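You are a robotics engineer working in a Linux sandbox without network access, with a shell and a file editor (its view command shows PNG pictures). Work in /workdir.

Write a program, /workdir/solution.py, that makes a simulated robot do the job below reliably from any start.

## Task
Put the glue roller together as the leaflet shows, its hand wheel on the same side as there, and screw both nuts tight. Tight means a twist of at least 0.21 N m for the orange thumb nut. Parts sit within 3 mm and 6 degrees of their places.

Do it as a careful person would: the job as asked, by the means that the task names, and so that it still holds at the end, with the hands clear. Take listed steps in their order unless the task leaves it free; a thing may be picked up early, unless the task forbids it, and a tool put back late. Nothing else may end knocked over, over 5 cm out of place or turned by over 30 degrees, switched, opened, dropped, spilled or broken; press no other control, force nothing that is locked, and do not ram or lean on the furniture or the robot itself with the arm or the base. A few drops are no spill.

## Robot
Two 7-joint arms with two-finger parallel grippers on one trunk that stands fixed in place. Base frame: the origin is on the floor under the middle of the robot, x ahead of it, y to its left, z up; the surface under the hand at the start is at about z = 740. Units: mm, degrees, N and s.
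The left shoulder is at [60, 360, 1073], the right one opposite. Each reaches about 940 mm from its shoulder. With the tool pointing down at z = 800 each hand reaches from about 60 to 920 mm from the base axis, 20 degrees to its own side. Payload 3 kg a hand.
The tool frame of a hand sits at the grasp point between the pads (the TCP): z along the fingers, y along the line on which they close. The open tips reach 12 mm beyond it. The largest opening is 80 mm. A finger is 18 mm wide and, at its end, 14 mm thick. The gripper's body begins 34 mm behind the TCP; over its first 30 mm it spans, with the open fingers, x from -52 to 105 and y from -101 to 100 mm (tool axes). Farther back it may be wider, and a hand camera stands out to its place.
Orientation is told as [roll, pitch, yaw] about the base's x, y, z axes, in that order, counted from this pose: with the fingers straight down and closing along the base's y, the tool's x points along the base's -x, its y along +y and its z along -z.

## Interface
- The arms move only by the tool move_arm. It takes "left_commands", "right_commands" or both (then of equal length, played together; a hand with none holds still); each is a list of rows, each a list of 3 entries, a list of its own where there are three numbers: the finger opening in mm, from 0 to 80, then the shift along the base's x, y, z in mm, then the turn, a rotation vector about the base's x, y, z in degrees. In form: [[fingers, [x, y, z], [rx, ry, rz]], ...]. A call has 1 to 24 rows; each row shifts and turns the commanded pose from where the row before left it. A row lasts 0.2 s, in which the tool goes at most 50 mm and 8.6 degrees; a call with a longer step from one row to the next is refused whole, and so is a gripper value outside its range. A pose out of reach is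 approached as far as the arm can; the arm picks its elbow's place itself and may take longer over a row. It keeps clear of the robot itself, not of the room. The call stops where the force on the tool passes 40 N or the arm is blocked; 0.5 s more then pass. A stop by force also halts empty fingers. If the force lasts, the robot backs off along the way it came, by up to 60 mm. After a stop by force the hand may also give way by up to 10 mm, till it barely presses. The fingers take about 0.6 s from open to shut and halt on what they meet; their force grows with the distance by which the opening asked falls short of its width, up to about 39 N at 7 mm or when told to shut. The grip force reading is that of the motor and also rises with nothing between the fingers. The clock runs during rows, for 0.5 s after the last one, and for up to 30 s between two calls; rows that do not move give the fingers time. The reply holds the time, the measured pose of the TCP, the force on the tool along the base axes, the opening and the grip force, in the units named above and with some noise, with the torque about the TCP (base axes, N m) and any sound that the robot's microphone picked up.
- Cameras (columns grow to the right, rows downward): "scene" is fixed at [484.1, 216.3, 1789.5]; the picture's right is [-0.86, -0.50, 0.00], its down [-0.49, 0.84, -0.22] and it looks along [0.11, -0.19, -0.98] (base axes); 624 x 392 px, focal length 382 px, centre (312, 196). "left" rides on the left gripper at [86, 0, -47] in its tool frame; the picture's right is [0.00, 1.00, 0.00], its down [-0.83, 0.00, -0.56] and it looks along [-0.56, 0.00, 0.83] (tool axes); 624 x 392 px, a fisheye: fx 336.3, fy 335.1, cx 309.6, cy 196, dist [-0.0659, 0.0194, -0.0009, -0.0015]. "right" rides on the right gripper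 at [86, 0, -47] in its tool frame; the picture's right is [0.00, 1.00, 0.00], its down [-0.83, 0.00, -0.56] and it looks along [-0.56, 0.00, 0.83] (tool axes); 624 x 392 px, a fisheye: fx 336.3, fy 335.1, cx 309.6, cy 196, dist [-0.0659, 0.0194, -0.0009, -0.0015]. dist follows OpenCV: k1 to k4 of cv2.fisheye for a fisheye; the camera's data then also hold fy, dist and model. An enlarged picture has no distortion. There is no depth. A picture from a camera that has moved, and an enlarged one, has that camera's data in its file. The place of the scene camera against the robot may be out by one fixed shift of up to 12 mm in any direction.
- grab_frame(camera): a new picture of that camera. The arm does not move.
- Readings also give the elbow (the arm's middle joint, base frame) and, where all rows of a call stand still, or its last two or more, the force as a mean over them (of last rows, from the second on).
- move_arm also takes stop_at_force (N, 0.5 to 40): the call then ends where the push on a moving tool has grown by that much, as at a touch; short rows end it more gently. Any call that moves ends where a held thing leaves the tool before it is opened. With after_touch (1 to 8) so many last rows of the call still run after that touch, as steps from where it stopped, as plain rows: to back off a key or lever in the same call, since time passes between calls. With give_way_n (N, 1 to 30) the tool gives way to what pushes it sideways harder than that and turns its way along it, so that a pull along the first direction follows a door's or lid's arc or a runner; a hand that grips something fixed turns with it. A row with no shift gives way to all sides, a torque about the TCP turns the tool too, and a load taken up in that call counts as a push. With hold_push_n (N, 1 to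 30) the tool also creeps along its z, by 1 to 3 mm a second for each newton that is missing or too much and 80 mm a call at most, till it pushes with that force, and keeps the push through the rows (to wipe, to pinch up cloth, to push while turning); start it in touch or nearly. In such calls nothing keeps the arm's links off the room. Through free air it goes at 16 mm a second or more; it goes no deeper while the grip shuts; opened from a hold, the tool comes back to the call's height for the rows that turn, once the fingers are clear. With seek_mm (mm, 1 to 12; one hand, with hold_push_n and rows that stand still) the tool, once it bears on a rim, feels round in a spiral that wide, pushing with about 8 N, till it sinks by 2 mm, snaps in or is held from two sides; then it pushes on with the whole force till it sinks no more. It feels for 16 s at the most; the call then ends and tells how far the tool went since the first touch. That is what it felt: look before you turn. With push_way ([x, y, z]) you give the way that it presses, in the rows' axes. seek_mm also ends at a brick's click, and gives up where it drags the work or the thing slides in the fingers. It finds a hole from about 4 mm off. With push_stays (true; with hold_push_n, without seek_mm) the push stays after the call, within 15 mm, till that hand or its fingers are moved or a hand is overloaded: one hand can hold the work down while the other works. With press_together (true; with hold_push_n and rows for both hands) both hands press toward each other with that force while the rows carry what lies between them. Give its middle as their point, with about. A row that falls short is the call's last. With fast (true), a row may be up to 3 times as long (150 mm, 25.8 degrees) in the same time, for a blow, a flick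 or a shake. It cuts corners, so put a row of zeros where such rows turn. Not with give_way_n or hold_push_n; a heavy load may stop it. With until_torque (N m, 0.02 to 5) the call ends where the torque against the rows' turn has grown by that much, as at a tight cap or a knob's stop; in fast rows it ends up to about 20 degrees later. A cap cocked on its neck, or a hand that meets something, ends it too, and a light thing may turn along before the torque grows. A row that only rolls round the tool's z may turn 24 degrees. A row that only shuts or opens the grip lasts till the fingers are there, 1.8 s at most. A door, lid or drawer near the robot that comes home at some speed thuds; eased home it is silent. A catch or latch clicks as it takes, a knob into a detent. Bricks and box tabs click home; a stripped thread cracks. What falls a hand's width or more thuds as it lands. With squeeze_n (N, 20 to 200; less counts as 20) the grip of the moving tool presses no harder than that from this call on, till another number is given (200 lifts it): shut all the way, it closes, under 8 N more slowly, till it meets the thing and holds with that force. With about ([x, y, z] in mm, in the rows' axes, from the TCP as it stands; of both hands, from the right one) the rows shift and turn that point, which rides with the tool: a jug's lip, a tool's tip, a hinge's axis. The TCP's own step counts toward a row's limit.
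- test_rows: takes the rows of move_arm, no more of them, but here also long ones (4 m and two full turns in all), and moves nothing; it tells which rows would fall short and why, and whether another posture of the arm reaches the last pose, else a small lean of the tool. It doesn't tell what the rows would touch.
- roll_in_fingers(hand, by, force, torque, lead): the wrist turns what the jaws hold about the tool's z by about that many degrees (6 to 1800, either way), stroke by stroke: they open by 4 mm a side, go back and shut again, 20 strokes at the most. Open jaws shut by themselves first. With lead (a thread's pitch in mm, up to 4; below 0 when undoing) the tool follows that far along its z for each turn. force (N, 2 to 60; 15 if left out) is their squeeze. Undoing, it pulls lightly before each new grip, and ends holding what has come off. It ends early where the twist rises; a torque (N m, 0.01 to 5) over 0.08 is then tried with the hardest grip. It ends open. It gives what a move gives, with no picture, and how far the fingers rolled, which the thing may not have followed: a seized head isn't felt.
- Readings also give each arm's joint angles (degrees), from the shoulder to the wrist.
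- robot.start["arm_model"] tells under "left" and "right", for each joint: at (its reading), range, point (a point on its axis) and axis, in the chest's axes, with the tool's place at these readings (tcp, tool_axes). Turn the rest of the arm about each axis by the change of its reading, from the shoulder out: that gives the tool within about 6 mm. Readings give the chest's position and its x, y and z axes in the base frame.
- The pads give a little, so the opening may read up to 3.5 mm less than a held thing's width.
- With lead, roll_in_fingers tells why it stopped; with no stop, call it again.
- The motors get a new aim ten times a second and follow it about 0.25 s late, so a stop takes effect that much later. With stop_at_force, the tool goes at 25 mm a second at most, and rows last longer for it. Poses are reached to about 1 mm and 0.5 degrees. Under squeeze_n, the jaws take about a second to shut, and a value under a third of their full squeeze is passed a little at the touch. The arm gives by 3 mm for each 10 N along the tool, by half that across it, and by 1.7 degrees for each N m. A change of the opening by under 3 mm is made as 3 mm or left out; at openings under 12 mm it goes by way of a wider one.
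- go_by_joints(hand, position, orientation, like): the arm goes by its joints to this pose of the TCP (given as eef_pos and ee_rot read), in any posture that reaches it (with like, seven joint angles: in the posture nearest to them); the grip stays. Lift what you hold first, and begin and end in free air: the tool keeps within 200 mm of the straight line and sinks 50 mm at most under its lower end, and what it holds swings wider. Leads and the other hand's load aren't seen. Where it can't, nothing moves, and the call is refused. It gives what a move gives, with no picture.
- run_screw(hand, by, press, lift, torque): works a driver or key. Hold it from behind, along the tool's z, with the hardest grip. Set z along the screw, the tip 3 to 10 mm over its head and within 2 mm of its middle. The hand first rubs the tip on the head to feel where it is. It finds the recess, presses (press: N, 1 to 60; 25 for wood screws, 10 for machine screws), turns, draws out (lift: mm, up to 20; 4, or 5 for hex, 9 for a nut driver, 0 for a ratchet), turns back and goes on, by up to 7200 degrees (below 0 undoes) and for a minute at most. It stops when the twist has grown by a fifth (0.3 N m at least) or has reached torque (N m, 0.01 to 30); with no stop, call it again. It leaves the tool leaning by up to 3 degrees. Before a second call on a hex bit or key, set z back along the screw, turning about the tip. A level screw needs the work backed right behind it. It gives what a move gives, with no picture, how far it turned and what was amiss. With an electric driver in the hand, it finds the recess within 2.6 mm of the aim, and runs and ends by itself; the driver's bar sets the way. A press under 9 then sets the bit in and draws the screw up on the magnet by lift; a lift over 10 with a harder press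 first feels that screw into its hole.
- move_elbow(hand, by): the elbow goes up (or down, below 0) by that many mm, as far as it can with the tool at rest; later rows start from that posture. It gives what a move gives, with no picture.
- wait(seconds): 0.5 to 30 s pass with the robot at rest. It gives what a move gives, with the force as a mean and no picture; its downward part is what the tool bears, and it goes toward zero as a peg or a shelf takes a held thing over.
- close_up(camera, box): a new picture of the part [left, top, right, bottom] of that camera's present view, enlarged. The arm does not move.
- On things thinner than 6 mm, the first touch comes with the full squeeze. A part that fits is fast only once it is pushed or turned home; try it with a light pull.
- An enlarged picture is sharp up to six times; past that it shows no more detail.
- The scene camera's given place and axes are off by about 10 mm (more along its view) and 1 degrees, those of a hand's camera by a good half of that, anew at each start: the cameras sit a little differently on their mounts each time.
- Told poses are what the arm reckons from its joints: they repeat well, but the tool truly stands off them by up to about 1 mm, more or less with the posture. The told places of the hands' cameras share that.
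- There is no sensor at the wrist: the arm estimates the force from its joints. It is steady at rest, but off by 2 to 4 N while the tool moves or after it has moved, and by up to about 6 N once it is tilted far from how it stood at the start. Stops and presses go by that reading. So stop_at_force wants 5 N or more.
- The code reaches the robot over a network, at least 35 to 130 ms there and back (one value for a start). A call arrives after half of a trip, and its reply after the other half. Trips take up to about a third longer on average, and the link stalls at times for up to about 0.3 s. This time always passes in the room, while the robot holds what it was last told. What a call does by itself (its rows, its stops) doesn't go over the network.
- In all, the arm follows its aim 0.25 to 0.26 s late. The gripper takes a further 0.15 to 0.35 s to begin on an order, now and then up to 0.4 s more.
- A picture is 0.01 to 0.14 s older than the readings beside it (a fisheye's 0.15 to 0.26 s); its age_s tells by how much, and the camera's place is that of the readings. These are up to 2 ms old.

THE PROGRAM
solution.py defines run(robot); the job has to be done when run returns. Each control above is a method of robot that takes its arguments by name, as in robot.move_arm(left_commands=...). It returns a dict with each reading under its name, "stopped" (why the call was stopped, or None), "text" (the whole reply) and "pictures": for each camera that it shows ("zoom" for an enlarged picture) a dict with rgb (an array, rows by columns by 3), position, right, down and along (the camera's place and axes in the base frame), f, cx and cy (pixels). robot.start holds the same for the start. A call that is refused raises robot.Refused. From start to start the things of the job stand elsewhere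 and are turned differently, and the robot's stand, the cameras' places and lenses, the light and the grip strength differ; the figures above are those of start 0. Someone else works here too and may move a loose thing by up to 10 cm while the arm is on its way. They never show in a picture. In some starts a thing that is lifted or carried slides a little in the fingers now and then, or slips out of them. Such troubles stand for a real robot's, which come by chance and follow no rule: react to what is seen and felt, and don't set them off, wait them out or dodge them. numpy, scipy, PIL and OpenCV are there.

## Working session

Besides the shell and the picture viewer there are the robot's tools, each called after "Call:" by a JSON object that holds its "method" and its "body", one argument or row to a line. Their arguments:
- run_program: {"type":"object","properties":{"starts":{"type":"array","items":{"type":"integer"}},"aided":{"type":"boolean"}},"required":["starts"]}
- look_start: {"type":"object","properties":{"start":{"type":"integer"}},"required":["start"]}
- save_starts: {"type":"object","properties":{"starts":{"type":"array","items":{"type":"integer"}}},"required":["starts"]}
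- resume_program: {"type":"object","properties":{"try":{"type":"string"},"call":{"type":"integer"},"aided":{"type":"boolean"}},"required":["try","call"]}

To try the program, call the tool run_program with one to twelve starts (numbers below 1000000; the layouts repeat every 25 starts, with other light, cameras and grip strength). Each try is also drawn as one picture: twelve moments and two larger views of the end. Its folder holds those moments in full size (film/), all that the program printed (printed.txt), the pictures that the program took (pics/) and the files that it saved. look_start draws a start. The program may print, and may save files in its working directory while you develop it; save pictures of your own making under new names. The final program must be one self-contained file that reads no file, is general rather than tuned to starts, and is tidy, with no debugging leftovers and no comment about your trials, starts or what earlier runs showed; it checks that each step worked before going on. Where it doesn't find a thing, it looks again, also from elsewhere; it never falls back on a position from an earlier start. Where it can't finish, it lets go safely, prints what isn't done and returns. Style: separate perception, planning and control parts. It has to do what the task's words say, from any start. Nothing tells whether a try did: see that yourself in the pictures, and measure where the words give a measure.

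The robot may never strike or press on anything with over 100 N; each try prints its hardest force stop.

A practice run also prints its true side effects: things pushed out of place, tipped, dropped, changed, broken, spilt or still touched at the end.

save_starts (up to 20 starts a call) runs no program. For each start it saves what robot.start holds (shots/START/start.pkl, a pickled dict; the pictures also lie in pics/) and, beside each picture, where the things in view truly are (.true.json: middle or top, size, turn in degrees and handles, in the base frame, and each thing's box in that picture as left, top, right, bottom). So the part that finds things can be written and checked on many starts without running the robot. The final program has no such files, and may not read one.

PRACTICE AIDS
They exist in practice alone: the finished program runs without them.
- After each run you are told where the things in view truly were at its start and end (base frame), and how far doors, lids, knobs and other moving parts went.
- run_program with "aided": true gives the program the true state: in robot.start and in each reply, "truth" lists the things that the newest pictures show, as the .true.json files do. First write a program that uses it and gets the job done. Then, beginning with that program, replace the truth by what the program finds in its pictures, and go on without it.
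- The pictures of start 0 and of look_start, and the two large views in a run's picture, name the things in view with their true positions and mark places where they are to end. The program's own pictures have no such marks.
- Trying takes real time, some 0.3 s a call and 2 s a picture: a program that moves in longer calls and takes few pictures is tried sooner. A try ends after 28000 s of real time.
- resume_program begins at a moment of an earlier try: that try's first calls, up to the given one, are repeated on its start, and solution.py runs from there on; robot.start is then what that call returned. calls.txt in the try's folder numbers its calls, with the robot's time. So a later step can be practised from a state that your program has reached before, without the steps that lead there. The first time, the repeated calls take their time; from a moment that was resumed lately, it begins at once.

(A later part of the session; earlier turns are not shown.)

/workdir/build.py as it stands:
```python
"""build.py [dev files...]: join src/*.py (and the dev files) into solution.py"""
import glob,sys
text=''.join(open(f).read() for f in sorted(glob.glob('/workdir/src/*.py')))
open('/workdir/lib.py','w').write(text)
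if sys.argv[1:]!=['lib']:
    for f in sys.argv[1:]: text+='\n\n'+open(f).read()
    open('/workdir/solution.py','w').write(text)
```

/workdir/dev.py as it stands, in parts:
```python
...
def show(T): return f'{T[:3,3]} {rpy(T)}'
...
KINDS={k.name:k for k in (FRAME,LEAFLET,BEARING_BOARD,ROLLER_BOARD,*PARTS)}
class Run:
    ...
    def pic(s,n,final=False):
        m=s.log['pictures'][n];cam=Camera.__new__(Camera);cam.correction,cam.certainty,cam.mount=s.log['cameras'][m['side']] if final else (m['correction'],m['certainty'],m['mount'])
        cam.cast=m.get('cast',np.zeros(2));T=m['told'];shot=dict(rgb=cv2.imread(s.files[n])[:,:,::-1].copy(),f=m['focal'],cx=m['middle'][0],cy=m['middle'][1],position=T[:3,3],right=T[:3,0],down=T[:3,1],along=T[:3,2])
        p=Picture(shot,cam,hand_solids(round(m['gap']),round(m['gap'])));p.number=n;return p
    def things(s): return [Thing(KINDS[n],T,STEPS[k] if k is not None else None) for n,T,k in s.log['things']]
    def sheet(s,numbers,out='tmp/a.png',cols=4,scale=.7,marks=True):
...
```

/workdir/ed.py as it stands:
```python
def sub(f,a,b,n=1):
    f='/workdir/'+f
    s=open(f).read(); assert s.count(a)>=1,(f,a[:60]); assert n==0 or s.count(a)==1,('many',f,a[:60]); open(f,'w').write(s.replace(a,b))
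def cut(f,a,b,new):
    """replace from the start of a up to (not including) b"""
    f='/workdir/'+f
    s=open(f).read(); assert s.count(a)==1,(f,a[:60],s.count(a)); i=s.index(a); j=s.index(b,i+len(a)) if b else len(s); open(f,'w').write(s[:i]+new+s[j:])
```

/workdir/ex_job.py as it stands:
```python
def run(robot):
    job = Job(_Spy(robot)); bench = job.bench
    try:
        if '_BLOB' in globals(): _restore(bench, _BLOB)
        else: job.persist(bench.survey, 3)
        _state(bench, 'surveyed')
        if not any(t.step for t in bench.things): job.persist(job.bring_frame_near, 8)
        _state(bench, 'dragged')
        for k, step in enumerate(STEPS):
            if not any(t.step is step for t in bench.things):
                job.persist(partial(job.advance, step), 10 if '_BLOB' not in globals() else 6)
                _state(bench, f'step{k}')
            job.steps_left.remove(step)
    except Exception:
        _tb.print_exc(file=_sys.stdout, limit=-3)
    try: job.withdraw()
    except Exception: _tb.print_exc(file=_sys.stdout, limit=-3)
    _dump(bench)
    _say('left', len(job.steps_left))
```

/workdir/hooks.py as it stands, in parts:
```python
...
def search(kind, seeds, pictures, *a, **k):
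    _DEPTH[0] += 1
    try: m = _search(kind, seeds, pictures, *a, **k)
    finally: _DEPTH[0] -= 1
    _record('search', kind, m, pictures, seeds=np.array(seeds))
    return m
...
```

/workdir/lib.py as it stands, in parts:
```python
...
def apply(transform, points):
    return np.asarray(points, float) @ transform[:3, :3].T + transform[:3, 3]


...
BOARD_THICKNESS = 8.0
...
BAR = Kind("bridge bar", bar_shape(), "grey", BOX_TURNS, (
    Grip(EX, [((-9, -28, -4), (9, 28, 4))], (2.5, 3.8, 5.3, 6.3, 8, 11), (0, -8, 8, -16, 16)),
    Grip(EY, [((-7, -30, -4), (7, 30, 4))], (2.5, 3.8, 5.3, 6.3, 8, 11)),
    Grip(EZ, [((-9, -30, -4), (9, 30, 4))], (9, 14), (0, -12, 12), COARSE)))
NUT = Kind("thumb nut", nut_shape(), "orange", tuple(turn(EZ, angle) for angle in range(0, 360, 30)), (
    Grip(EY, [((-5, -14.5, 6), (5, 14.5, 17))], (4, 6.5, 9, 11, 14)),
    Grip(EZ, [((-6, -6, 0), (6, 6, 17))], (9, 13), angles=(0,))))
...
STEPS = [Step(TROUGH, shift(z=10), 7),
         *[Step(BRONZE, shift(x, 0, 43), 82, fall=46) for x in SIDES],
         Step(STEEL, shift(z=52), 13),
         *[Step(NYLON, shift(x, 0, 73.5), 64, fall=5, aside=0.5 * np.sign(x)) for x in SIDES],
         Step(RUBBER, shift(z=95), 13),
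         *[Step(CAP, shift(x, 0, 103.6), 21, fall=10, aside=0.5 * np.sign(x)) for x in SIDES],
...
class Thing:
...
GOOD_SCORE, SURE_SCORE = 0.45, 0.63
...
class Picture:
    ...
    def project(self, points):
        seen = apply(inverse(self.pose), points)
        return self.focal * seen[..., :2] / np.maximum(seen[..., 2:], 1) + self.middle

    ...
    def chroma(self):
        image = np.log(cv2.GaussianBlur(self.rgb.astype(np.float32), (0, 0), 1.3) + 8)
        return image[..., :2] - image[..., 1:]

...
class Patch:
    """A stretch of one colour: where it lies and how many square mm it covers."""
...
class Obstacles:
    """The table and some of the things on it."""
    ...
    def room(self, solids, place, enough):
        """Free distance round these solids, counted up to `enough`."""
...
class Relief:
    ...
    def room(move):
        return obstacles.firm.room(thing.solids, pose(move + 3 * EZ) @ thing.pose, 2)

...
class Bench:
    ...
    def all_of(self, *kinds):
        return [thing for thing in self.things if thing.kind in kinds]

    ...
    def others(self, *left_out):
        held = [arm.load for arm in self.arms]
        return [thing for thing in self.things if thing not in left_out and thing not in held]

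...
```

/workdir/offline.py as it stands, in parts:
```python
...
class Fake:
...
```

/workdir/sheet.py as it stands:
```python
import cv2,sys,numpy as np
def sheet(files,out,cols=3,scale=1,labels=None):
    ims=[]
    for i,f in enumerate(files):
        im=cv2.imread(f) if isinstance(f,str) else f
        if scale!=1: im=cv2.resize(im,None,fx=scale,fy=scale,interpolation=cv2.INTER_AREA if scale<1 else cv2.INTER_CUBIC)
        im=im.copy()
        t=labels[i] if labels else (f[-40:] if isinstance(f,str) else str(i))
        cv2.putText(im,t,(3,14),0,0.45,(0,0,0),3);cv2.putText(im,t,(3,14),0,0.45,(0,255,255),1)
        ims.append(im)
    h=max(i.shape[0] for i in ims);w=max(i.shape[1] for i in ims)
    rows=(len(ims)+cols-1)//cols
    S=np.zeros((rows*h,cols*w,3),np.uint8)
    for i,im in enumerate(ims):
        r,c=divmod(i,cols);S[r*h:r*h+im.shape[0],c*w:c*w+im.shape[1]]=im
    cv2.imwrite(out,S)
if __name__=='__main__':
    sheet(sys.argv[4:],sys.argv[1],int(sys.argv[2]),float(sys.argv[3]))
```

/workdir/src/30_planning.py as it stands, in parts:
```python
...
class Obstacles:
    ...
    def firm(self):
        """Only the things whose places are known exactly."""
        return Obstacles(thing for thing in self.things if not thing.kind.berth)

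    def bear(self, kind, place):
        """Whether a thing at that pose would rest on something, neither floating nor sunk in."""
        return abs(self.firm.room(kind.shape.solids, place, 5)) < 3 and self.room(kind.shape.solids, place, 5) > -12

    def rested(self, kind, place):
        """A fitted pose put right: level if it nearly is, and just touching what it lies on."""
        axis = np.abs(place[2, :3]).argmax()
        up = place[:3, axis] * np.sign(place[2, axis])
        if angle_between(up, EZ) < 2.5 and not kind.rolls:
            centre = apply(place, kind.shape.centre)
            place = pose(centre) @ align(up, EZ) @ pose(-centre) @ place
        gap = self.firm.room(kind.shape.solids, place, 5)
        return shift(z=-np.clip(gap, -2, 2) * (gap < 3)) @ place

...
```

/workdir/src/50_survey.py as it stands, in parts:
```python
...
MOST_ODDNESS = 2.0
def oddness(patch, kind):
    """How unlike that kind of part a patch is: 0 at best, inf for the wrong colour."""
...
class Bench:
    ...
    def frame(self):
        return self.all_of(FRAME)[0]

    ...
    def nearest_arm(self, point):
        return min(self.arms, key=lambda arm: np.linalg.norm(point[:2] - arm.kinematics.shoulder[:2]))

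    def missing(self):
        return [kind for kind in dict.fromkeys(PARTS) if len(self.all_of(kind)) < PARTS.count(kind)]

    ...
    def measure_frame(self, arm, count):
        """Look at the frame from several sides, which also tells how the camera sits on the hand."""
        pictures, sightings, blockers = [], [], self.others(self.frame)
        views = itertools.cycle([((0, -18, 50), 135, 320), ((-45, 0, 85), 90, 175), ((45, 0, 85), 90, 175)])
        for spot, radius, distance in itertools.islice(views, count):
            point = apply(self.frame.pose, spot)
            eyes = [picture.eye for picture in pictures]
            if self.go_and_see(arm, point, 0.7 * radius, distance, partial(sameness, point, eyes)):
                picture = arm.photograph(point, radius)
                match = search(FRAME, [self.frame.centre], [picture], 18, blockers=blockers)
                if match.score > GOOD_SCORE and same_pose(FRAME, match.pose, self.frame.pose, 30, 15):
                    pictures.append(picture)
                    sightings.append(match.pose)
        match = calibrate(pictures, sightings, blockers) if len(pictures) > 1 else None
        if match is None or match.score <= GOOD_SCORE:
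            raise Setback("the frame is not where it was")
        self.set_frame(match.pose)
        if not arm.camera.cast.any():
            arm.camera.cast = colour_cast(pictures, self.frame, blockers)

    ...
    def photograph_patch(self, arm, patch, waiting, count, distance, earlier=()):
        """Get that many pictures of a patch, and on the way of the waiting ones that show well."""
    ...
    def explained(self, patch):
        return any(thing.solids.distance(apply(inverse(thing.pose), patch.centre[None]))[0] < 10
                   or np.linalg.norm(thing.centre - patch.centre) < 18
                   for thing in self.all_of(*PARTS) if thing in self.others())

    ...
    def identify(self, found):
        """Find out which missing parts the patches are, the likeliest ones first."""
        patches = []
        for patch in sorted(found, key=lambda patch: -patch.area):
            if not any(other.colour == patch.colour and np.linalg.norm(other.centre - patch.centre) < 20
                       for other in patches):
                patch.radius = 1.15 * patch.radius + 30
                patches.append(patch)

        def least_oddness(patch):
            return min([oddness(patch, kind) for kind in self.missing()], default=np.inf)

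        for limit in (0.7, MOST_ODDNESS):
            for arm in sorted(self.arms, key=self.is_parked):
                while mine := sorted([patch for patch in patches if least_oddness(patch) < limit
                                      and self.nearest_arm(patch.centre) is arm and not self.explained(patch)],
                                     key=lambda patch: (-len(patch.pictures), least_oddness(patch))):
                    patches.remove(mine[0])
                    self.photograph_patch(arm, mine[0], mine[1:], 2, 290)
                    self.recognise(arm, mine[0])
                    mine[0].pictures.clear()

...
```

```bash
cd /workdir && sed -n 1,40p runs/029_start15/log.txt | cut -c1-200; cat runs/029_start15/printed.txt | head
```

```text
[4 7s r6]   search frame p[0] 0.77 seen 1.00 tint 1.00 [741.8  -4.  741.3] [  0.    0.4 149.2] 
[4 7s r6]   search leaflet p[0] 0.71 seen 0.98 tint 0.80 [892.8  19.5 744. ] [ -0.1  -1.  -92.7] 
[7 12s r10]   search frame p[1] 0.78 seen 1.00 tint 1.00 [743.4  -2.6 741.2] [  0.4   0.2 149.3] 
[11 20s r15]   search frame p[2] 0.82 seen 0.58 tint 0.95 [720.7  20.2 737.8] [ -0.3  -0.4 149.5] 
[15 24s r19]   search frame p[3] 0.76 seen 0.88 tint 0.93 [724.2  25.8 741.3] [ -0.5  -0.3 149.4] 
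[19 28s r22]   search frame p[4] 0.77 seen 0.99 tint 0.93 [720.9  21.  737.5] [ -0.3  -0.4 149.5] 
[23 33s r25]   search frame p[5] 0.83 seen 0.58 tint 0.95 [720.7  20.2 737.5] [ -0.3  -0.4 149.4] 
[27 37s r29]   search frame p[6] 0.76 seen 0.87 tint 0.93 [724.2  25.5 741.4] [ -0.5  -0.4 149.3] 
Setback: the frame is not where it was.
[31 42s r33]   search frame p[7] 0.76 seen 1.00 tint 0.90 [721.6   3.8 741.7] [  0.2  -0.5 149.4] 
[34 48s r38]   search frame p[8] 0.77 seen 0.75 tint 1.00 [752.1  12.  744.5] [  0.1   0.4 149.5] 
[37 52s r41]   search frame p[9] 0.74 seen 1.00 tint 1.00 [747.6   1.7 745.4] [  0.3   0.3 149.2] 
[37 52s r41]   fit frame p[7, 8, 9] 0.75 seen 0.92 tint 0.97 [736.1  13.3 740. ] [ -0.   -0.  149.3] moved [0.1 0.1 0. ] [-0.  -0.  -0.1]
[37 52s r41] calibrated [13.6 -7.3 -2.7] [-0.1  0.3  0.4] sd [1.  0.4 0.4] [0.1 0.2 0.3] cast [0. 0.]
[40 56s r45]   search frame p[10] 0.78 seen 1.00 tint 0.97 [736.3  13.6 740. ] [ -0.   -0.1 149.3] 
[40 56s r45]   search leaflet p[10] 0.72 seen 0.94 tint 0.83 [889.5  33.5 740.7] [  0.1   0.3 -91.1] 
[43 60s r49]   search frame p[11] 0.83 seen 1.00 tint 0.97 [736.6  13.8 739.9] [ -0.    0.  149.3] 
[47 68s r53]   search frame p[12] 0.78 seen 0.99 tint 0.93 [736.2  13.5 739.6] [ -0.1  -0.  149.3] 
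[50 72s r56]   search frame p[13] 0.80 seen 0.80 tint 0.86 [736.1  13.6 739.6] [ -0.   -0.1 149.3] 
[54 80s r62]   search frame p[14] 0.82 seen 1.00 tint 1.00 [736.3  13.9 740.2] [ -0.1  -0.  149.2] 
[59 89s r69]   search frame p[15] 0.74 seen 0.99 tint 0.97 [735.8  13.4 739.7] [ -0.   -0.1 149.3] 
[62 95s r73]   search frame p[16] 0.82 seen 0.98 tint 1.00 [736.1  13.2 739.9] [  0.1  -0.  149.2] 
[62 95s r74]   fit frame p[11, 12, 13, 14, 15, 16] 0.80 seen 0.96 tint 0.95 [736.2  13.5 740. ] [ -0.1  -0.  149. ] moved [ 0.  0. -0.] [-0.1 -0.  -0.1]
[62 95s r74] calibrated [13.9 -7.1 -3. ] [-0.1  0.2  0.6] sd [0.4 0.2 0.3] [0.  0.1 0.1] cast [ 2.6 -3. ]
[76 116s r88]   search leaflet p[10, 17, 18, 19, 20] 0.78 seen 0.32 tint 0.73 [889.   35.1 739.9] [ -0.   -0.1 -92.1] 
[76 116s r89]   search roller board p[17, 18, 19, 20] 0.70 seen 0.56 tint 1.00 [700.3 299.9 740. ] [ -0.   -0.  -92.8] 
[76 116s r89]   search bearing board p[17, 18, 19, 20] 0.70 seen 0.57 tint 1.00 [701.7 299.8 739.5] [ 0.1  0.1 87.2] 
[76 116s r90] patches green 708,283 a1369 | grey 713,254 a180 | white 713,254 a221 | gold 604,308 a7008 | green 715,297 a2691 | grey 719,349 a186 | white 719,350 a213 | grey 828,289 a3952 | grey 846,1
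[82 131s r99]   search frame p[21] 0.76 seen 1.00 tint 1.00 [736.5  23.3 737.7] [ -0.1  -0.5 149.1] 
[86 138s r104]   search frame p[22] 0.73 seen 0.95 tint 1.00 [729.9  11.2 736.3] [  0.2   0.2 149.1] 
[90 144s r110]   search frame p[23] 0.71 seen 0.68 tint 0.95 [739.    6.7 738.5] [ -0.3   0.5 149.1] 
[94 151s r114]   search frame p[24] 0.77 seen 1.00 tint 0.97 [729.4  18.8 737.2] [  0.4  -0.3 149.1] 
[97 156s r118]   search frame p[25] 0.77 seen 0.99 tint 0.97 [736.3   6.2 738.2] [ -0.1   0.5 149.1] 
[102 167s r125]   search frame p[26] 0.82 seen 0.99 tint 1.00 [743.6  18.2 737.9] [ -0.5  -0.2 149.1] 
[102 167s r126]   fit frame p[21, 22, 23, 24, 25, 26] 0.76 seen 0.93 tint 0.98 [736.5  14.6 740. ] [ -0.1  -0.  149.3] moved [ 0.  -0.1 -0. ] [-0.1 -0.   0.2]
[102 167s r126] calibrated [-7.6 -1.2 -2. ] [-0.4 -0.1 -0.2] sd [0.5 0.3 0.4] [0.  0.1 0.2] cast [0. 0.]
[116 188s r142]   search leaflet p[10, 17, 18, 19, 20, 27, 28, 29, 30] 0.79 seen 0.23 tint 0.66 [889.   35.5 739.6] [ -0.1  -0.2 -92.1] 
[116 188s r143]   search bearing board p[27, 28, 29, 30] 0.82 seen 0.50 tint 1.00 [ 708.4 -239.   740.1] [-0.  -0.1 90.1] 
[116 188s r143] patches blue 681,-325 a816 | gold 584,-375 a514 | grey 547,-281 a353 | grey 635,-361 a1102 | white 547,-281 a427 | white 759,-470 a39525 | gold 680,-146 a498 | grey 619,-171 a4923 | gr
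[140 199s r164]   search nylon bearing p[31, 40] 0.73 seen 1.00 tint 0.98 [ 814.3 -195.1  769.5] [ -0.1   0.1 155. ] 
```

```bash
cd /workdir && grep -n "search bridge bar" runs/029_start13/log.txt | cut -c1-160; cat > tmp/v.py <<'E'
from offline import *
r=Run('029_start13');s=r.log['states']['step9'];b=Bench(Fake(13));b.things=[Thing(KINDS[n],T,STEPS[k] if k is not None else None) for n,T,k in s['things']]
for t in b.things:
    if not t.step: print(t.kind.name,show(t.pose))
t=[t for t in b.all_of(BAR) if not t.step][0]
o=Obstacles(b.others(t));print(o.room(t.solids,t.pose,5))
E
./py tmp/v.py; sed -n 236,275p runs/029_start13/log.txt | cut -c1-190
```

```text
27:[94 150s r111]   search bridge bar p[21, 27] 0.44 seen 1.00 tint 0.40 [ 485.9 -186.6  773.7] [ 55.7 -33.6 110.5] 
29:[103 171s r125]   search bridge bar p[31, 32] 0.42 seen 1.00 tint 0.00 [ 505.3 -165.6  775.1] [-58.3 -88.8  58. ] 
35:[103 171s r130]   search bridge bar p[25, 30] 0.44 seen 1.00 tint 0.02 [ 491.4 -409.2  759.7] [ 33.8 -58.  141.7] 
38:[111 182s r143]   search bridge bar p[22, 33] 0.52 seen 0.99 tint 1.00 [ 595.6 -184.6  770.7] [  47.3   27.4 -146.8] 
41:[122 194s r157]   search bridge bar p[35, 38] 0.53 seen 1.00 tint 0.87 [ 884.7 -144.3  762.6] [41.1 46.8 46.9] 
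42:[132 214s r170]   search bridge bar p[45, 46] 0.72 seen 0.45 tint 1.00 [ 902.7 -153.6  749.2] [ -0.1 -51.1 177.6] 
48:[141 222s r183]   search bridge bar p[43, 48] 0.80 seen 1.00 tint 0.82 [ 693.  -300.3  752.4] [  0.2   0.3 142. ] 
332:[728 1170s r898]   search bridge bar p[163, 164] 0.99 seen 0.74 tint 0.83 [ 792.2 -382.5  751.4] [  -0.2    1.  -168. ] 
frame [693.71   5.57 740.  ] [  0.     0.   -57.97]
leaflet [899.03  -8.89 740.  ] [  0.     0.   -92.28]
roller board [690.56 284.19 740.  ] [   0.      0.   -107.55]
bearing board [ 708.32 -290.93  740.  ] [ 0.    0.   89.91]
thumb nut [ 620.11 -390.77  748.  ] [   0.      0.   -135.05]
feed table [ 609.18 -194.77  748.  ] [  0.     0.   -33.95]
bridge bar [ 902.66 -153.58  749.55] [ -0.1  -51.15 177.57]
thumb nut [ 733.04 -402.54  748.  ] [  0.     0.   -41.46]
-11.347829341888428
[508 828s r641]   best blue cap p[121] 0.89 seen 1.00 tint 0.97 [ 562.8 -362.2  752.9] [ -0.2 -30.8  57.7] n1 moved [0.3 0.1 0.5] [-0.1 -0.2  0.1]
[512 834s r644] take -> gap 35.5 F[-0.7  0.5  1.6] M[ 0.1 -0.2 -0. ] tcp[ 8.1  0.3 10.3]
[516 838s r649]   best blue cap p[122] 0.86 seen 1.00 tint 0.93 [ 563.  -362.3  793. ] [ -0.2 -31.1  57.7] n1 moved [ 0.2  0.1 -0. ] [-0.  -0.3 -0. ]
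[516 838s r649] pick_up -> gap 35.5 F[-1.6 -0.1 -1.2] M[-0.1 -0.3 -0.1] tcp[ 8.   0.2 10.3] [ 0.  40.4  0. ] x[0.5 0.7 0.5]
[516 838s r649] put_down blue cap
[523 854s r663] lower -> 15.0 left 0.2 F[0.7 1.  1.9]
[525 857s r665] put_down -> [ 769.  -317.1  809.7]
[528 861s r668] patches blue 769,-325 a683 | gold 928,-393 a4526 | grey 792,-386 a1061 | white 792,-386 a1170
[528 861s r668] patches 
[535 870s r675]   search blue cap p[124, 125] 0.89 seen 1.00 tint 1.00 [ 769.6 -325.6  756.6] [ -0.   0. -90.] 
[535 870s r676] take blue cap [ 769.6 -325.6  756.6] right w19 tcp[ 0.  -8.4 13.4] lean 10 open 37 cost 1.4+0.6
[540 882s r682]   best blue cap p[126] 0.82 seen 1.00 tint 0.97 [ 769.3 -325.7  757.3] [-0.3  0.2 89.9] n1 moved [-0.   0.4  0.7] [-0.3  0.2 -0.1]
[544 887s r685] take -> gap 18.4 F[-1.6  0.5  1. ] M[-0.  -0.3 -0. ] tcp[-0.3 -8.8 13.3]
[548 891s r689]   best blue cap p[127] 0.77 seen 0.88 tint 0.97 [ 769.1 -326.   796. ] [-0.4 -0.  90.1] n1 moved [-0.6  0.1  0.1] [-0.3  0.1  0.3]
[548 891s r689] pick_up -> gap 18.4 F[-2.6 -0.3 -0.7] M[ 0.1 -0.3 -0.1] tcp[ 0.2 -9.  13.1] [  8.5   8.2 -90. ] x[-0.  1.  0.]
[553 901s r697]   best blue cap p[128] 0.72 seen 0.89 tint 1.00 [655.7  66.7 903.9] [  0.1  -0.2 -58.4] n1 moved [-0.1  0.3  0.2] [0.3 0.  0.1]
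[553 901s r697]   best frame p[128] 0.75 seen 0.56 tint 0.92 [693.5   5.7 739.9] [  0.1   0.1 -58. ] n1 moved [ 0.5  0.2 -0.1] [0.1 0.1 0.1]
[553 901s r697] misfit -> [ -0.2   0.  -39.1] [ 0.3 -0.1  0.2]
[557 905s r703]   best blue cap p[129] 0.72 seen 0.87 tint 1.00 [655.3  66.8 865.2] [  0.3  -0.  -57.8] n1 moved [-0.1  0.1  0. ] [-0.   0.1  0.1]
[557 905s r703]   best frame p[129] 0.72 seen 0.42 tint 0.89 [693.5   5.7 740.2] [  0.   0. -58.] n1 moved [-0.   0.   0.2] [ 0.  0. -0.]
[557 905s r703] misfit -> [ 0.1 -0.  -0.3] [-0.1  0.2 -0.3]
[557 905s r703] line_up -> blue cap lean 11 fall 10.0 open 29 cost 2.4 depth 11.3
[560 910s r707] lower -> 11.3 left -0.3 F[-0.4 -0.4  2.2]
[566 917s r712]   best frame p[130] 0.66 seen 0.29 tint 0.75 [693.4   5.3 739.4] [  0.1  -0.  -57.9] n1 moved [ 0.3 -0.3 -0.6] [ 0.1 -0.   0.1]
[566 917s r712]   best blue cap p[130] 0.74 seen 0.89 tint 1.00 [655.1  66.8 843.5] [ -0.5   0.1 -58.3] n6 moved [-0.4  0.3  0.5] [-0.6  0.2 -0.3]
[566 917s r712] inspect -> blue cap True
[566 917s r712] STATE step7
[566 917s r713] take blue cap [ 851.9 -349.5  752.3] right w36 tcp[-9.8  0.   6.9] lean 0 open 54 cost 3.6+2.2
[572 931s r720]   best blue cap p[131] 0.71 seen 1.00 tint 1.00 [ 851.6 -349.5  752.4] [-0.  29.7 20.7] n1 moved [-0.4  0.1 -0. ] [0.1 0.1 0. ]
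[576 937s r725] take -> gap 35.5 F[0.2 1.  1.9] M[-0.  -0.1  0.1] tcp[-9.4  0.2  6.9]
[580 941s r729]   best blue cap p[132] 0.87 seen 1.00 tint 1.00 [ 851.7 -350.2  792.3] [-0.2 28.8 20.8] n1 moved [-0.1  0.1  0.2] [-0.2 -0.9  0. ]
[580 941s r729] pick_up -> gap 35.5 F[-0.1 -0.1 -0.2] M[ 0.   0.1 -0.2] tcp[-9.2  0.1  6.8] [  0.2 -29.2  -0.1] x[ 0.8  0.3 -0.5]
[580 941s r729] put_down blue cap
[586 955s r742] lower -> 15.0 left 0.0 F[-1.7  0.   1.7]
[588 959s r744] put_down -> [ 769.5 -334.5  806.4]
[592 966s r749] patches blue 770,-326 a695 | grey 895,-207 a546 | grey 791,-379 a731 | white 895,-208 a610
[592 966s r749] patches 
[600 977s r757]   search blue cap p[134, 135] 0.88 seen 1.00 tint 1.00 [ 769.7 -325.9  756.6] [ -0.    0.  -90.5] 
[600 977s r758] take blue cap [ 769.7 -325.9  756.6] right w19 tcp[ 0.   8.4 13.4] lean 10 open 37 cost 1.4+0.6
[606 989s r764]   best blue cap p[136] 0.80 seen 1.00 tint 1.00 [ 769.8 -326.   756.8] [ -0.2  -0.2 -90.4] n1 moved [0.1 0.  0.2] [-0.2 -0.2  0.1]
```

```bash
cd /workdir && for r in 029_start13 029_start14 029_start17; do awk '/STATE dragged/,/STATE step0/' runs/$r/log.txt | cut -c1-190; echo; done | head -80
```

```text
[220 358s r289] STATE dragged
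[220 358s r289] take glue trough [608.8 360.8 762.8] left w58 tcp[-10.   0.  26.] lean 0 open 76 cost 0.9+1.2
[227 376s r299]   best glue trough p[74] 0.80 seen 1.00 tint 1.00 [607.9 360.6 748.9] [  0.    0.2 -13.6] n1 moved [-0.9 -0.5  0.9] [ 0.   0.2 -0.2]
[231 382s r302] take -> gap 57.6 F[-2.3 -1.1 -1.4] M[ 0.1 -0.1 -0. ] tcp[-10.2  -0.3  25.6]
[235 385s r306]   best glue trough p[75] 0.67 seen 1.00 tint 1.00 [606.9 360.7 788.6] [  0.2   0.3 -13.5] n1 moved [-0.6 -0.3  0.4] [-0.1  0.3  0.1]
[235 385s r306] pick_up -> gap 57.6 F[-1.7 -1.  -0.7] M[ 0.2 -0.1  0.1] tcp[-9.7 -0.1 25.1] [ 0.1 -0.  -0.1] x[ 1.  -0.2 -0. ]
[238 391s r311]   best glue trough p[76] 0.60 seen 1.00 tint 1.00 [693.2   5.9 894.7] [ -0.   -0.3 -57.8] n1 moved [ 0.5 -0.1 -0.2] [-0.1  0.   0. ]
[238 391s r311]   best frame p[76] 0.71 seen 0.42 tint 0.75 [692.9   6.3 739.7] [ -0.  -0. -58.] n1 moved [-0.2 -0.  -0.3] [-0. -0. -0.]
[238 391s r311] misfit -> [  -0.    -0.1 -138.2] [ 0.3  0.2 -0.3]
[243 400s r319]   best glue trough p[77] 0.67 seen 0.66 tint 1.00 [693.2   5.8 756.8] [ -0.1   0.1 -58.2] n1 moved [ 0.  -0.1 -0.2] [-0.1 -0.1  0.1]
[243 400s r319]   best frame p[77] 0.59 seen 0.30 tint 0.64 [693.1   6.3 739.7] [ -0.    0.  -58.1] n1 moved [ 0.1  0.1 -0.3] [-0.  0. -0.]
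[243 400s r319] misfit -> [-0.3  0.4 -0.3] [-0.1 -0.2  0.1]
[243 400s r319] line_up -> glue trough lean 0 fall 0.0 open 68 cost 0.9 depth 7.3
[245 403s r322] lower -> 7.3 left 2.3 F[-2.2 -0.2  5.9]
[249 407s r326]   best glue trough p[78] 0.61 seen 1.00 tint 1.00 [693.4   5.5 895.1] [ -0.2  -1.3 -58.3] n1 moved [ 0.9 -0.   0.2] [-0.1 -1.2 -0.1]
[249 407s r327]   best frame p[78] 0.72 seen 0.42 tint 0.62 [693.2   6.5 739.6] [ -0.  -0. -58.] n1 moved [-0.1  0.3 -0.4] [-0.  -0.   0.1]
[249 407s r327] misfit -> [  -0.1    0.6 -138.5] [1.2 0.6 0.3]
[254 416s r335]   best glue trough p[79] 0.66 seen 0.67 tint 0.96 [693.3   6.9 756.5] [  0.1  -0.3 -57.7] n1 moved [-0.4 -0.1 -0. ] [-0.1 -0.1  0.1]
[254 416s r335]   best frame p[79] 0.62 seen 0.31 tint 0.64 [693.    6.6 739.7] [ -0.1   0.  -58.1] n1 moved [-0.2 -0.1 -0.3] [-0.1  0.  -0. ]
[254 416s r335] misfit -> [-0.5 -0.   0.2] [ 0.1  0.2 -0.2]
[254 416s r335] line_up -> glue trough lean 0 fall 0.0 open 68 cost 0.9 depth 6.8
[256 420s r338] lower -> 6.8 left 0.9 F[-2.5 -1.   1.6]
[261 426s r342]   best frame p[80] 0.78 seen 0.81 tint 0.70 [693.    6.5 739.9] [ -0.   0. -58.] n1 moved [ 0.1  0.  -0.1] [-0.  0.  0.]
[261 426s r342]   best glue trough p[80] 0.86 seen 1.00 tint 0.93 [693.3   6.6 751.3] [ -0.1   0.3 -57.8] n3 moved [0.1 0.3 1.5] [-0.1  0.2  0.2]
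[261 426s r342] inspect -> glue trough True
[261 426s r342] STATE step0

[205 327s r286] STATE dragged
[205 327s r286] take glue trough [598.7 235.9 762.9] left w58 tcp[-1.9  0.  26.1] lean 10 open 76 cost 0.8+0.6
[212 348s r298]   best glue trough p[72] 0.76 seen 1.00 tint 0.90 [599.2 236.  748.4] [  -0.1    0.1 -147. ] n1 moved [-0.4  0.1  0.4] [-0.1  0.1  0. ]
[216 354s r302] take -> gap 57.4 F[-0.6 -0.8  0.9] M[ 0.  -0.4 -0.1] tcp[-1.8  0.4 26.8]
[220 358s r307]   best glue trough p[73] 0.77 seen 0.98 tint 0.90 [598.5 235.2 787.7] [  -0.1   -0.3 -147. ] n1 moved [0.6 0.5 0.6] [ 0.2 -0.4 -0. ]
[220 358s r307] pick_up -> gap 57.4 F[-1.1  0.4  0. ] M[-0.3 -0.2  0. ] tcp[-2.3 -0.1 26.2] [-0.2 -9.9  0. ] x[-0.8 -0.5  0. ]
[223 363s r312]   best glue trough p[74] 0.67 seen 0.98 tint 0.97 [690.5  -2.9 895.8] [  0.3   0.2 -61.2] n1 moved [-0.3  0.   0.1] [0.2 0.1 0. ]
[223 363s r312]   best frame p[74] 0.76 seen 0.29 tint 0.82 [690.3  -2.5 739.8] [  0.    0.  -61.4] n1 moved [-1.1  0.8 -0.2] [0.  0.  0.1]
[223 363s r312] misfit -> [  -0.4    0.7 -139. ] [-0.2  0.2 -0.2]
[228 371s r320]   best glue trough p[75] 0.64 seen 0.65 tint 1.00 [689.7  -0.8 757. ] [ -0.2   0.8 -61.7] n1 moved [-1.8  0.2  0. ] [0.1 0.9 0. ]
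[228 371s r320]   best frame p[75] 0.57 seen 0.25 tint 0.56 [690.   -2.3 740.1] [ -0.    0.  -61.4] n1 moved [-0.2 -0.2  0.1] [-0.  0.  0.]
[228 371s r320] misfit -> [ 0.2 -1.4  0.1] [-0.6 -0.5  0.3]
[232 374s r324]   best glue trough p[76] 0.67 seen 0.72 tint 1.00 [689.4  -2.1 756.8] [  0.    0.4 -61.5] n1 moved [-0.4 -0.1  0.1] [ 0.1  0.1 -0.3]
[232 374s r324]   best frame p[76] 0.55 seen 0.25 tint 0.62 [690.   -2.4 740.4] [  0.    0.  -61.4] n1 moved [ 0.1 -0.   0.4] [ 0.  0. -0.]
[232 374s r324] misfit -> [ 0.3 -0.   0.6] [-0.3 -0.1 -0.2]
[232 374s r324] line_up -> glue trough lean 10 fall 0.0 open 68 cost 0.9 depth 6.4
[234 378s r327] lower -> 6.4 left 2.7 F[-1.   1.3  6. ]
[238 382s r331]   best glue trough p[77] 0.64 seen 0.98 tint 0.97 [690.3  -3.5 895.3] [ -0.   -0.6 -61.4] n1 moved [ 1.5 -0.3 -0.2] [-0.  -0.8 -0.1]
[238 382s r332]   best frame p[77] 0.77 seen 0.28 tint 0.82 [690.1  -2.6 739.7] [ -0.    0.  -61.4] n1 moved [ 0.2  0.  -0.3] [-0.  0.  0.]
[238 382s r332] misfit -> [  -0.1    0.7 -138.6] [ 0.5  0.3 -0.1]
[243 391s r340]   best glue trough p[78] 0.63 seen 0.70 tint 1.00 [689.9  -2.4 756.6] [  0.2  -0.2 -61.2] n1 moved [-0.4 -0.1 -0.1] [ 0.1 -0.   0.1]
[243 391s r340]   best frame p[78] 0.55 seen 0.26 tint 0.67 [690.2  -2.6 739.9] [ -0.    0.  -61.4] n1 moved [-0.   0.1 -0.1] [-0.  0. -0.]
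[243 391s r340] misfit -> [0.  0.1 0.3] [ 0.1  0.2 -0.1]
[243 391s r340] line_up -> glue trough lean 11 fall 0.0 open 68 cost 1.0 depth 6.7
[245 394s r343] lower -> 6.7 left 0.4 F[ 0.9 -0.6  4. ]
[250 402s r348]   best frame p[79] 0.71 seen 0.90 tint 0.82 [689.9  -2.4 740. ] [  0.    0.1 -61.3] n1 moved [-0.2 -0.1 -0. ] [0.  0.1 0.1]
[250 402s r348]   best glue trough p[79] 0.86 seen 1.00 tint 0.97 [690.4  -2.4 750.9] [ -0.3   0.2 -61.4] n3 moved [0.1 0.5 0.9] [-0.3  0.1 -0.1]
[250 402s r348] inspect -> glue trough True
[250 402s r348] STATE step0

[201 319s r267] STATE dragged
[201 319s r268] take glue trough [652.5 432.3 762.8] left w58 tcp[-10.   0.  26.] lean 0 open 76 cost 0.9+0.6
[208 339s r279]   best glue trough p[70] 0.75 seen 1.00 tint 0.97 [652.6 432.4 748.6] [  0.2   0.3 -90.5] n1 moved [-0.2  0.1  0.6] [0.2 0.3 0. ]
[212 345s r282] take -> gap 57.3 F[ 0.  -0.3  0.5] M[ 0.  -0.   0.1] tcp[-9.7 -0.5 26.8]
[216 349s r287]   best glue trough p[71] 0.63 seen 0.98 tint 1.00 [652.  432.9 788.2] [ -0.2   0.6 -90.6] n1 moved [ 0.2 -0.5  0.4] [-0.1  0.6 -0.1]
[216 349s r287] pick_up -> gap 57.3 F[-0.1 -0.1  0.2] M[-0.   0.1  0. ] tcp[-10.3  -0.   26.3] [ 0.1 -0.5  0.1] x[-0. -1. -0.]
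[219 355s r292]   best glue trough p[72] 0.60 seen 0.97 tint 0.97 [682.3  41.8 894.5] [  0.1  -0.4 -52.9] n1 moved [ 0.3  0.3 -0.3] [ 0.1 -0.3  0.3]
[219 355s r292]   best frame p[72] 0.70 seen 0.49 tint 0.81 [681.9  42.2 739.6] [  0.    0.1 -53.5] n1 moved [-0.2  0.7 -0.4] [ 0.   0.1 -0.1]
[219 355s r292] misfit -> [  -0.3    0.3 -137.8] [ 0.3  0.4 -0.6]
[224 364s r299]   best glue trough p[73] 0.66 seen 0.75 tint 1.00 [681.6  42.7 757.1] [ -0.1   0.4 -53.8] n1 moved [-0.9  0.1  0.4] [-0.   0.1 -0.1]
[224 364s r299]   best frame p[73] 0.61 seen 0.29 tint 0.55 [681.9  41.7 739.8] [ -0.1   0.  -53.5] n1 moved [ 0.4 -0.2 -0.2] [-0.1  0.   0. ]
[224 364s r299] misfit -> [ 0.2 -0.9 -0.3] [-0.2 -0.3  0.2]
[228 367s r302]   best glue trough p[74] 0.69 seen 0.75 tint 1.00 [681.8  41.7 757. ] [  0.3   0.1 -53.8] n1 moved [ 0.1 -0.  -0. ] [ 0.  -0.  -0.1]
[228 367s r302]   best frame p[74] 0.63 seen 0.29 tint 0.55 [681.9  41.8 739.9] [ -0.    0.1 -53.5] n1 moved [-0.1 -0.  -0.1] [-0.   0.1 -0. ]
[228 367s r302] misfit -> [ 0.2  0.2 -0.2] [-0.3  0.2  0.2]
[228 367s r302] line_up -> glue trough lean 1 fall 0.0 open 68 cost 0.8 depth 7.2
[230 370s r305] lower -> 7.2 left 0.8 F[0.4 0.1 6. ]
[236 379s r312]   best frame p[75] 0.78 seen 0.81 tint 0.91 [682.1  41.9 739.8] [  0.    0.  -53.5] n1 moved [ 0.   0.2 -0.2] [0. 0. 0.]
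[236 379s r312]   best glue trough p[75] 0.88 seen 1.00 tint 0.93 [682.1  41.5 750.6] [  0.6   0.1 -53.5] n3 moved [ 0.4 -0.2  0.8] [ 0.6  0.  -0. ]
[236 379s r312] inspect -> glue trough True
[236 379s r312] STATE step0
```

```bash
cd /workdir && python3 - <<'E'
from ed import *
cut('src/30_planning.py','''    def bear(self, kind, place):''','''    def rested(''','''    def admit(self, kind, place):
        """Whether a thing could be at that pose without being sunk into something."""
        return self.firm.room(kind.shape.solids, place, 1) > -3 and self.room(kind.shape.solids, place, 1) > -7

    def bear(self, kind, place):
        """Whether a thing at that pose would rest on something."""
        return self.admit(kind, place) and self.firm.room(kind.shape.solids, place, 5) < 3

''')
sub('src/50_survey.py','self.frame.pose, 30, 15)','self.frame.pose, 45, 15)')
cut('src/50_survey.py','''        for limit in (0.7, MOST_ODDNESS):''',None,'''        doubtful = []
        for limit, arm in itertools.product((0.7, MOST_ODDNESS), sorted(self.arms, key=self.is_parked)):
            while mine := sorted([patch for patch in patches if least_oddness(patch) < limit
                                  and self.nearest_arm(patch.centre) is arm and not self.explained(patch)],
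                                 key=lambda patch: (-len(patch.pictures), least_oddness(patch))):
                patches.remove(mine[0])
                self.photograph_patch(arm, mine[0], mine[1:], 2, 290)
                doubtful += self.recognise(arm, mine[0])
                mine[0].pictures.clear()
        for _, thing in sorted(doubtful, key=lambda guess: -guess[0]):
            if thing.kind in self.missing() and Obstacles(self.others()).admit(thing.kind, thing.pose):
                self.things.append(thing)

    def recognise(self, arm, patch):
        """Note the missing part that a patch turns out to be. If that is in doubt even after a second look,
        give the guesses with their merits instead."""
        kinds = [kind for kind in self.missing() if oddness(patch, kind) < MOST_ODDNESS]
        obstacles, guesses = Obstacles(self.others()), []
        for second_look in (False, True):
            if len(patch.pictures) < 2:
                break
            matches = {kind: search(kind, [patch.centre], patch.pictures, 56 if kind.rolls else 24,
                                    (0, 7, 14) if kind.rolls else (0, BOARD_THICKNESS), self.others(),
                                    partial(obstacles.bear, kind))
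                       for kind in kinds}
            kinds = sorted((kind for kind in kinds if matches[kind].score > 0.35 and matches[kind].tint > 0.15),
                           key=lambda kind: -matches[kind].score)
            for kind in kinds:
                match = matches[kind]
                merit = match.score - 0.16 * (not obstacles.bear(kind, match.pose))
                thing = Thing(kind, obstacles.rested(kind, match.pose))
                if match.seen > 0.6 and merit > SURE_SCORE:
                    self.things.append(thing)
                    return []
                if match.seen > 0.3 and merit > SURE_SCORE - 0.08:
                    guesses.append((merit, thing))
            if not kinds or second_look:
                break
            eyes = [picture.eye for picture in patch.pictures]
            centre = apply(matches[kinds[0]].pose, kinds[0].shape.centre)
            patch = Patch(patch.colour, centre, patch.area, kinds[0].shape.radius + 25)
            self.photograph_patch(arm, patch, [], 2, 250, eyes)
        return guesses
''')
E
python3 build.py hooks.py ex_job.py
for r in runs/028_* runs/029_*; do echo $r; awk '/STATE surveyed/{exit} /search (bridge|feed|nylon|blue|bronze|thumb|steel|rubber|glue)/' $r/log.txt | sed -E 's/.*search ([a-z]+) [a-z]+ p\[[0-9, ]+\] ([0-9.]+) seen ([0-9.]+) tint ([0-9.]+).*/\1 \2 \3 \4/' | awk '$2>0.53{printf "%s %s/%s/%s | ",$1,$2,$3,$4}'; echo; done
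```

```text
runs/028_start10
feed 0.62/0.39/0.33 | nylon 0.75/1.00/1.00 | bronze 0.84/0.83/0.91 | nylon 0.77/1.00/0.93 | thumb 0.80/1.00/0.98 | bridge 0.95/0.73/0.90 | bridge 0.86/1.00/0.82 | thumb 0.84/1.00/1.00 | bronze 0.76/1.00/0.93 | blue 0.80/1.00/0.98 | blue 0.86/1.00/0.95 | glue 0.86/1.00/0.98 | rubber 0.79/0.98/0.97 | steel 0.71/0.94/0.66 | 
runs/028_start11
blue 0.80/1.00/1.00 | blue 0.78/1.00/0.98 | bronze 0.77/0.85/0.97 | thumb 0.78/1.00/1.00 | thumb 0.74/1.00/1.00 | feed 0.72/0.78/0.95 | bridge 0.87/0.93/0.82 | nylon 0.69/1.00/1.00 | bronze 0.72/1.00/0.93 | bridge 0.61/1.00/0.85 | bridge 0.83/1.00/0.80 | nylon 0.70/1.00/0.92 | rubber 0.68/0.98/0.97 | glue 0.78/1.00/0.98 | steel 0.71/0.88/0.72 | 
runs/028_start12
thumb 0.78/1.00/0.73 | bronze 0.74/0.85/0.87 | feed 0.79/0.90/1.00 | bronze 0.82/1.00/0.97 | nylon 0.75/1.00/0.87 | blue 0.86/1.00/0.98 | bridge 0.78/1.00/0.75 | blue 0.87/0.98/0.95 | nylon 0.74/1.00/1.00 | bridge 0.87/1.00/0.85 | thumb 0.78/1.00/0.97 | rubber 0.80/0.99/0.97 | glue 0.84/1.00/0.93 | steel 0.74/1.00/0.57 | 
runs/028_start7
bridge 0.94/1.00/0.85 | nylon 0.68/1.00/0.95 | bronze 0.79/0.85/0.93 | nylon 0.72/1.00/0.75 | blue 0.78/0.98/0.98 | blue 0.80/0.93/1.00 | bridge 0.72/1.00/0.68 | feed 0.76/0.96/0.98 | thumb 0.80/1.00/1.00 | thumb 0.80/1.00/1.00 | bronze 0.74/1.00/0.97 | glue 0.83/1.00/0.93 | rubber 0.75/0.98/0.97 | steel 0.64/1.00/0.55 | 
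runs/028_start8
blue 0.88/1.00/1.00 | bronze 0.78/0.85/0.97 | blue 0.82/0.99/1.00 | nylon 0.80/1.00/0.92 | bridge 0.92/0.76/0.83 | bridge 0.81/1.00/0.87 | bronze 0.83/0.89/0.72 | thumb 0.85/1.00/0.47 | nylon 0.77/1.00/1.00 | rubber 0.78/0.98/0.97 | glue 0.87/1.00/0.93 | steel 0.75/1.00/0.65 | thumb 0.82/1.00/0.15 | feed 0.80/1.00/1.00 | 
runs/028_start9
bridge 0.87/1.00/0.87 | blue 0.85/0.86/0.98 | bridge 0.89/0.74/0.62 | thumb 0.78/1.00/0.18 | bronze 0.77/0.85/0.77 | nylon 0.68/1.00/0.82 | nylon 0.66/1.00/0.60 | blue 0.87/0.89/1.00 | bronze 0.76/0.87/0.50 | feed 0.78/0.92/0.97 | rubber 0.76/0.99/0.97 | glue 0.89/1.00/0.93 | steel 0.76/0.95/0.67 | thumb 0.77/1.00/0.58 | 
runs/029_start13
blue 0.75/1.00/1.00 | thumb 0.82/1.00/1.00 | feed 0.82/1.00/0.98 | bridge 0.72/0.45/1.00 | bronze 0.85/0.87/0.83 | nylon 0.66/1.00/1.00 | bridge 0.80/1.00/0.82 | nylon 0.76/1.00/0.83 | thumb 0.81/1.00/1.00 | bronze 0.79/1.00/0.87 | blue 0.73/1.00/1.00 | rubber 0.80/0.99/0.97 | glue 0.83/1.00/0.95 | steel 0.69/1.00/0.70 | 
runs/029_start14
bronze 0.84/1.00/1.00 | nylon 0.79/1.00/1.00 | thumb 0.79/1.00/1.00 | bridge 0.89/1.00/0.85 | blue 0.88/0.96/0.98 | blue 0.90/1.00/0.88 | feed 0.80/1.00/1.00 | bridge 0.94/0.97/0.78 | thumb 0.84/1.00/1.00 | bronze 0.84/1.00/0.92 | nylon 0.83/1.00/1.00 | glue 0.86/1.00/0.93 | rubber 0.78/0.95/0.97 | steel 0.72/0.96/0.70 | 
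runs/029_start15
nylon 0.73/1.00/0.98 | thumb 0.81/1.00/1.00 | blue 0.84/1.00/1.00 | nylon 0.75/1.00/1.00 | thumb 0.82/1.00/1.00 | bridge 0.86/1.00/0.83 | blue 0.85/0.86/1.00 | feed 0.80/0.95/0.98 | bronze 0.75/0.99/0.83 | bronze 0.80/1.00/0.92 | bridge 0.84/1.00/0.75 | glue 0.89/1.00/0.97 | rubber 0.87/0.91/0.97 | steel 0.75/0.99/0.72 | 
runs/029_start16
thumb 0.82/1.00/1.00 | bronze 0.83/1.00/1.00 | blue 0.85/0.87/0.93 | nylon 0.78/1.00/0.95 | nylon 0.72/1.00/0.90 | bronze 0.80/0.87/0.90 | bridge 0.93/0.74/0.85 | blue 0.87/0.87/0.97 | feed 0.75/0.99/0.98 | bridge 0.73/1.00/0.77 | rubber 0.79/0.96/0.97 | steel 0.73/0.97/0.70 | glue 0.83/1.00/0.97 | thumb 0.78/1.00/0.13 | thumb 0.77/1.00/0.15 | 
runs/029_start17
thumb 0.79/1.00/0.97 | bronze 0.86/0.90/0.97 | nylon 0.80/1.00/0.98 | feed 0.85/0.98/0.98 | bronze 0.80/1.00/0.95 | bridge 0.80/1.00/0.72 | bridge 0.76/1.00/0.77 | thumb 0.85/1.00/0.98 | nylon 0.69/1.00/1.00 | blue 0.83/1.00/1.00 | blue 0.84/1.00/1.00 | rubber 0.79/0.98/0.97 | glue 0.85/1.00/1.00 | steel 0.71/0.97/0.63 | 
runs/029_start18
thumb 0.82/1.00/1.00 | thumb 0.84/1.00/0.95 | bridge 0.63/0.99/0.95 | feed 0.75/1.00/1.00 | bridge 0.82/1.00/0.78 | bronze 0.76/1.00/0.98 | bridge 0.79/1.00/0.82 | nylon 0.78/1.00/1.00 | nylon 0.81/0.99/1.00 | blue 0.80/1.00/0.97 | blue 0.75/1.00/1.00 | bronze 0.84/1.00/0.98 | glue 0.84/1.00/1.00 | rubber 0.73/0.89/0.97 | steel 0.63/0.94/0.68 | steel 0.69/1.00/0.67 | 
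```

```bash
cd /workdir && grep -n "search thumb\|patches" runs/029_start16/log.txt | cut -c1-330; cat > tmp/v.py <<'E'
from dev import *
r=Run('029_start16')
ev=[e for e in r.events if e['what']=='search' and e['kind']=='thumb nut']
ns=[n for e in ev[:4] for n in e['pictures']]
r.sheet(ns,cols=4,scale=.5,marks=False)
for e in ev[:4]:
    for n in e['pictures']:
        p=r.pic(n);px=p.project(apply(e['pose'],NUT.shape.inner)).astype(int);ch=(p.chroma()-p.camera.cast)[px[:,1],px[:,0]]
        print(n,np.median(ch,0),np.median(p.rgb[px[:,1],px[:,0]],0),p.camera.cast)
E
./py tmp/v.py
```

```text
14:[39 60s r47] patches gold 565,292 a6827 | green 706,260 a3272 | grey 705,209 a178 | white 779,154 a151 | white 705,209 a274 | gold 563,304 a5549 | green 707,276 a3191 | green 708,217 a576 | grey 784,253 a3207 | grey 790,156 a220 | grey 789,127 a450 | white 789,256 a4382 | white 791,139 a983 | grey 804,293 a214 | white 804,293
25:[75 128s r96] patches blue 625,-343 a727 | grey 709,-555 a552 | grey 543,-321 a700 | grey 711,-386 a634 | orange 635,-421 a186 | white 583,-505 a509 | white 751,-544 a7417 | white 542,-321 a844 | white 710,-503 a210 | white 711,-386 a774 | gold 696,-228 a475 | grey 569,-196 a5647 | white 569,-196 a5867 | blue 797,-321 a850 | 
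27:[95 142s r116]   search thumb nut p[21, 30] 0.82 seen 1.00 tint 1.00 [ 863.3 -374.5  740.6] [-0.2 -0.2  6.4] 
29:[95 142s r118]   search thumb nut p[23, 31] 0.22 seen 0.95 tint 0.00 [ 840.7 -335.4  752.9] [ 91.3 -33.8 144.2] 
34:[102 149s r131]   search thumb nut p[27, 40] 0.37 seen 0.81 tint 0.00 [ 700.  -225.2  752. ] [ 81.4 -30.  -82.3] 
46:[133 203s r178]   search thumb nut p[53, 54] 0.78 seen 1.00 tint 0.13 [ 643.9 -414.4  748.1] [-0.   0.1 72.9] 
47:[140 215s r186]   search thumb nut p[55, 56] 0.26 seen 1.00 tint 0.00 [ 984.  -290.7  766. ] [ 164.1  -53.2 -165.2] 
49:[155 242s r205] patches 
51:[168 265s r223] patches orange 640,-404 a140 | gold 956,-359 a11407
52:[174 279s r232]   search thumb nut p[65, 66] 0.77 seen 1.00 tint 0.15 [ 643.8 -414.5  748.1] [   0.    -0.1 -107.2] 
153:[384 644s r495] patches gold 711,-255 a856
154:[384 644s r495] patches 
156:[391 653s r502]   search thumb nut p[102, 103] 0.32 seen 1.00 tint 0.00 [ 714.2 -260.9  755.6] [  54.5  -24.  -162.4] 
327:[694 1106s r867] patches grey 508,-376 a152 | white 498,-324 a2368 | grey 494,-133 a788 | grey 495,-107 a224 | gold 960,-391 a14094 | gold 941,-302 a1471
328:[708 1132s r884] patches grey 502,424 a509 | white 496,561 a1454 | white 502,415 a1213
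329:[716 1150s r896]   search thumb nut p[162, 163] 0.20 seen 1.00 tint 0.00 [ 962.2 -278.9  758.3] [137.6 -22.7 -85. ] 
330:[729 1170s r910] patches grey 617,-566 a1128 | orange 634,-411 a218 | white 659,-412 a585 | gold 953,-374 a9816 | grey 803,-544 a681
331:[744 1197s r927] patches 
332:[753 1212s r936]   search thumb nut p[172, 173] 0.77 seen 1.00 tint 0.17 [ 644.  -414.4  748.2] [-0.1  0.1 73. ] 
374:[820 1484s r1233] patches orange 717,-292 a171
375:[820 1484s r1233] patches 
376:[827 1494s r1237]   search thumb nut p[185, 186] 0.70 seen 1.00 tint 0.13 [ 721.2 -301.6  748.3] [  0.1  -0.1 150. ] 
377:[830 1498s r1239] patches orange 730,-301 a188
378:[830 1498s r1239] patches 
379:[836 1506s r1244]   search thumb nut p[188, 189] 0.70 seen 1.00 tint 0.22 [ 721.3 -301.5  748.4] [  0.1  -0.  120.2] 
21 [0.55 0.68] [215.  123.   61.5] [-0.02 -0.04]
30 [0.57 0.73] [226. 130.  62.] [-0.02 -0.04]
23 [0.45 0.83] [93.  60.  20.5] [-0.02 -0.04]
31 [0.45 0.95] [115.  71.  22.] [-0.02 -0.04]
27 [0.45 1.  ] [135.  97.  27.] [-0.02 -0.04]
40 [0.34 0.79] [111.5  81.   44.5] [-0.02 -0.04]
53 [0.19 0.31] [250.  212.  160.5] [-0.02 -0.04]
54 [0.26 0.41] [242. 189. 127.] [-0.02 -0.04]
```

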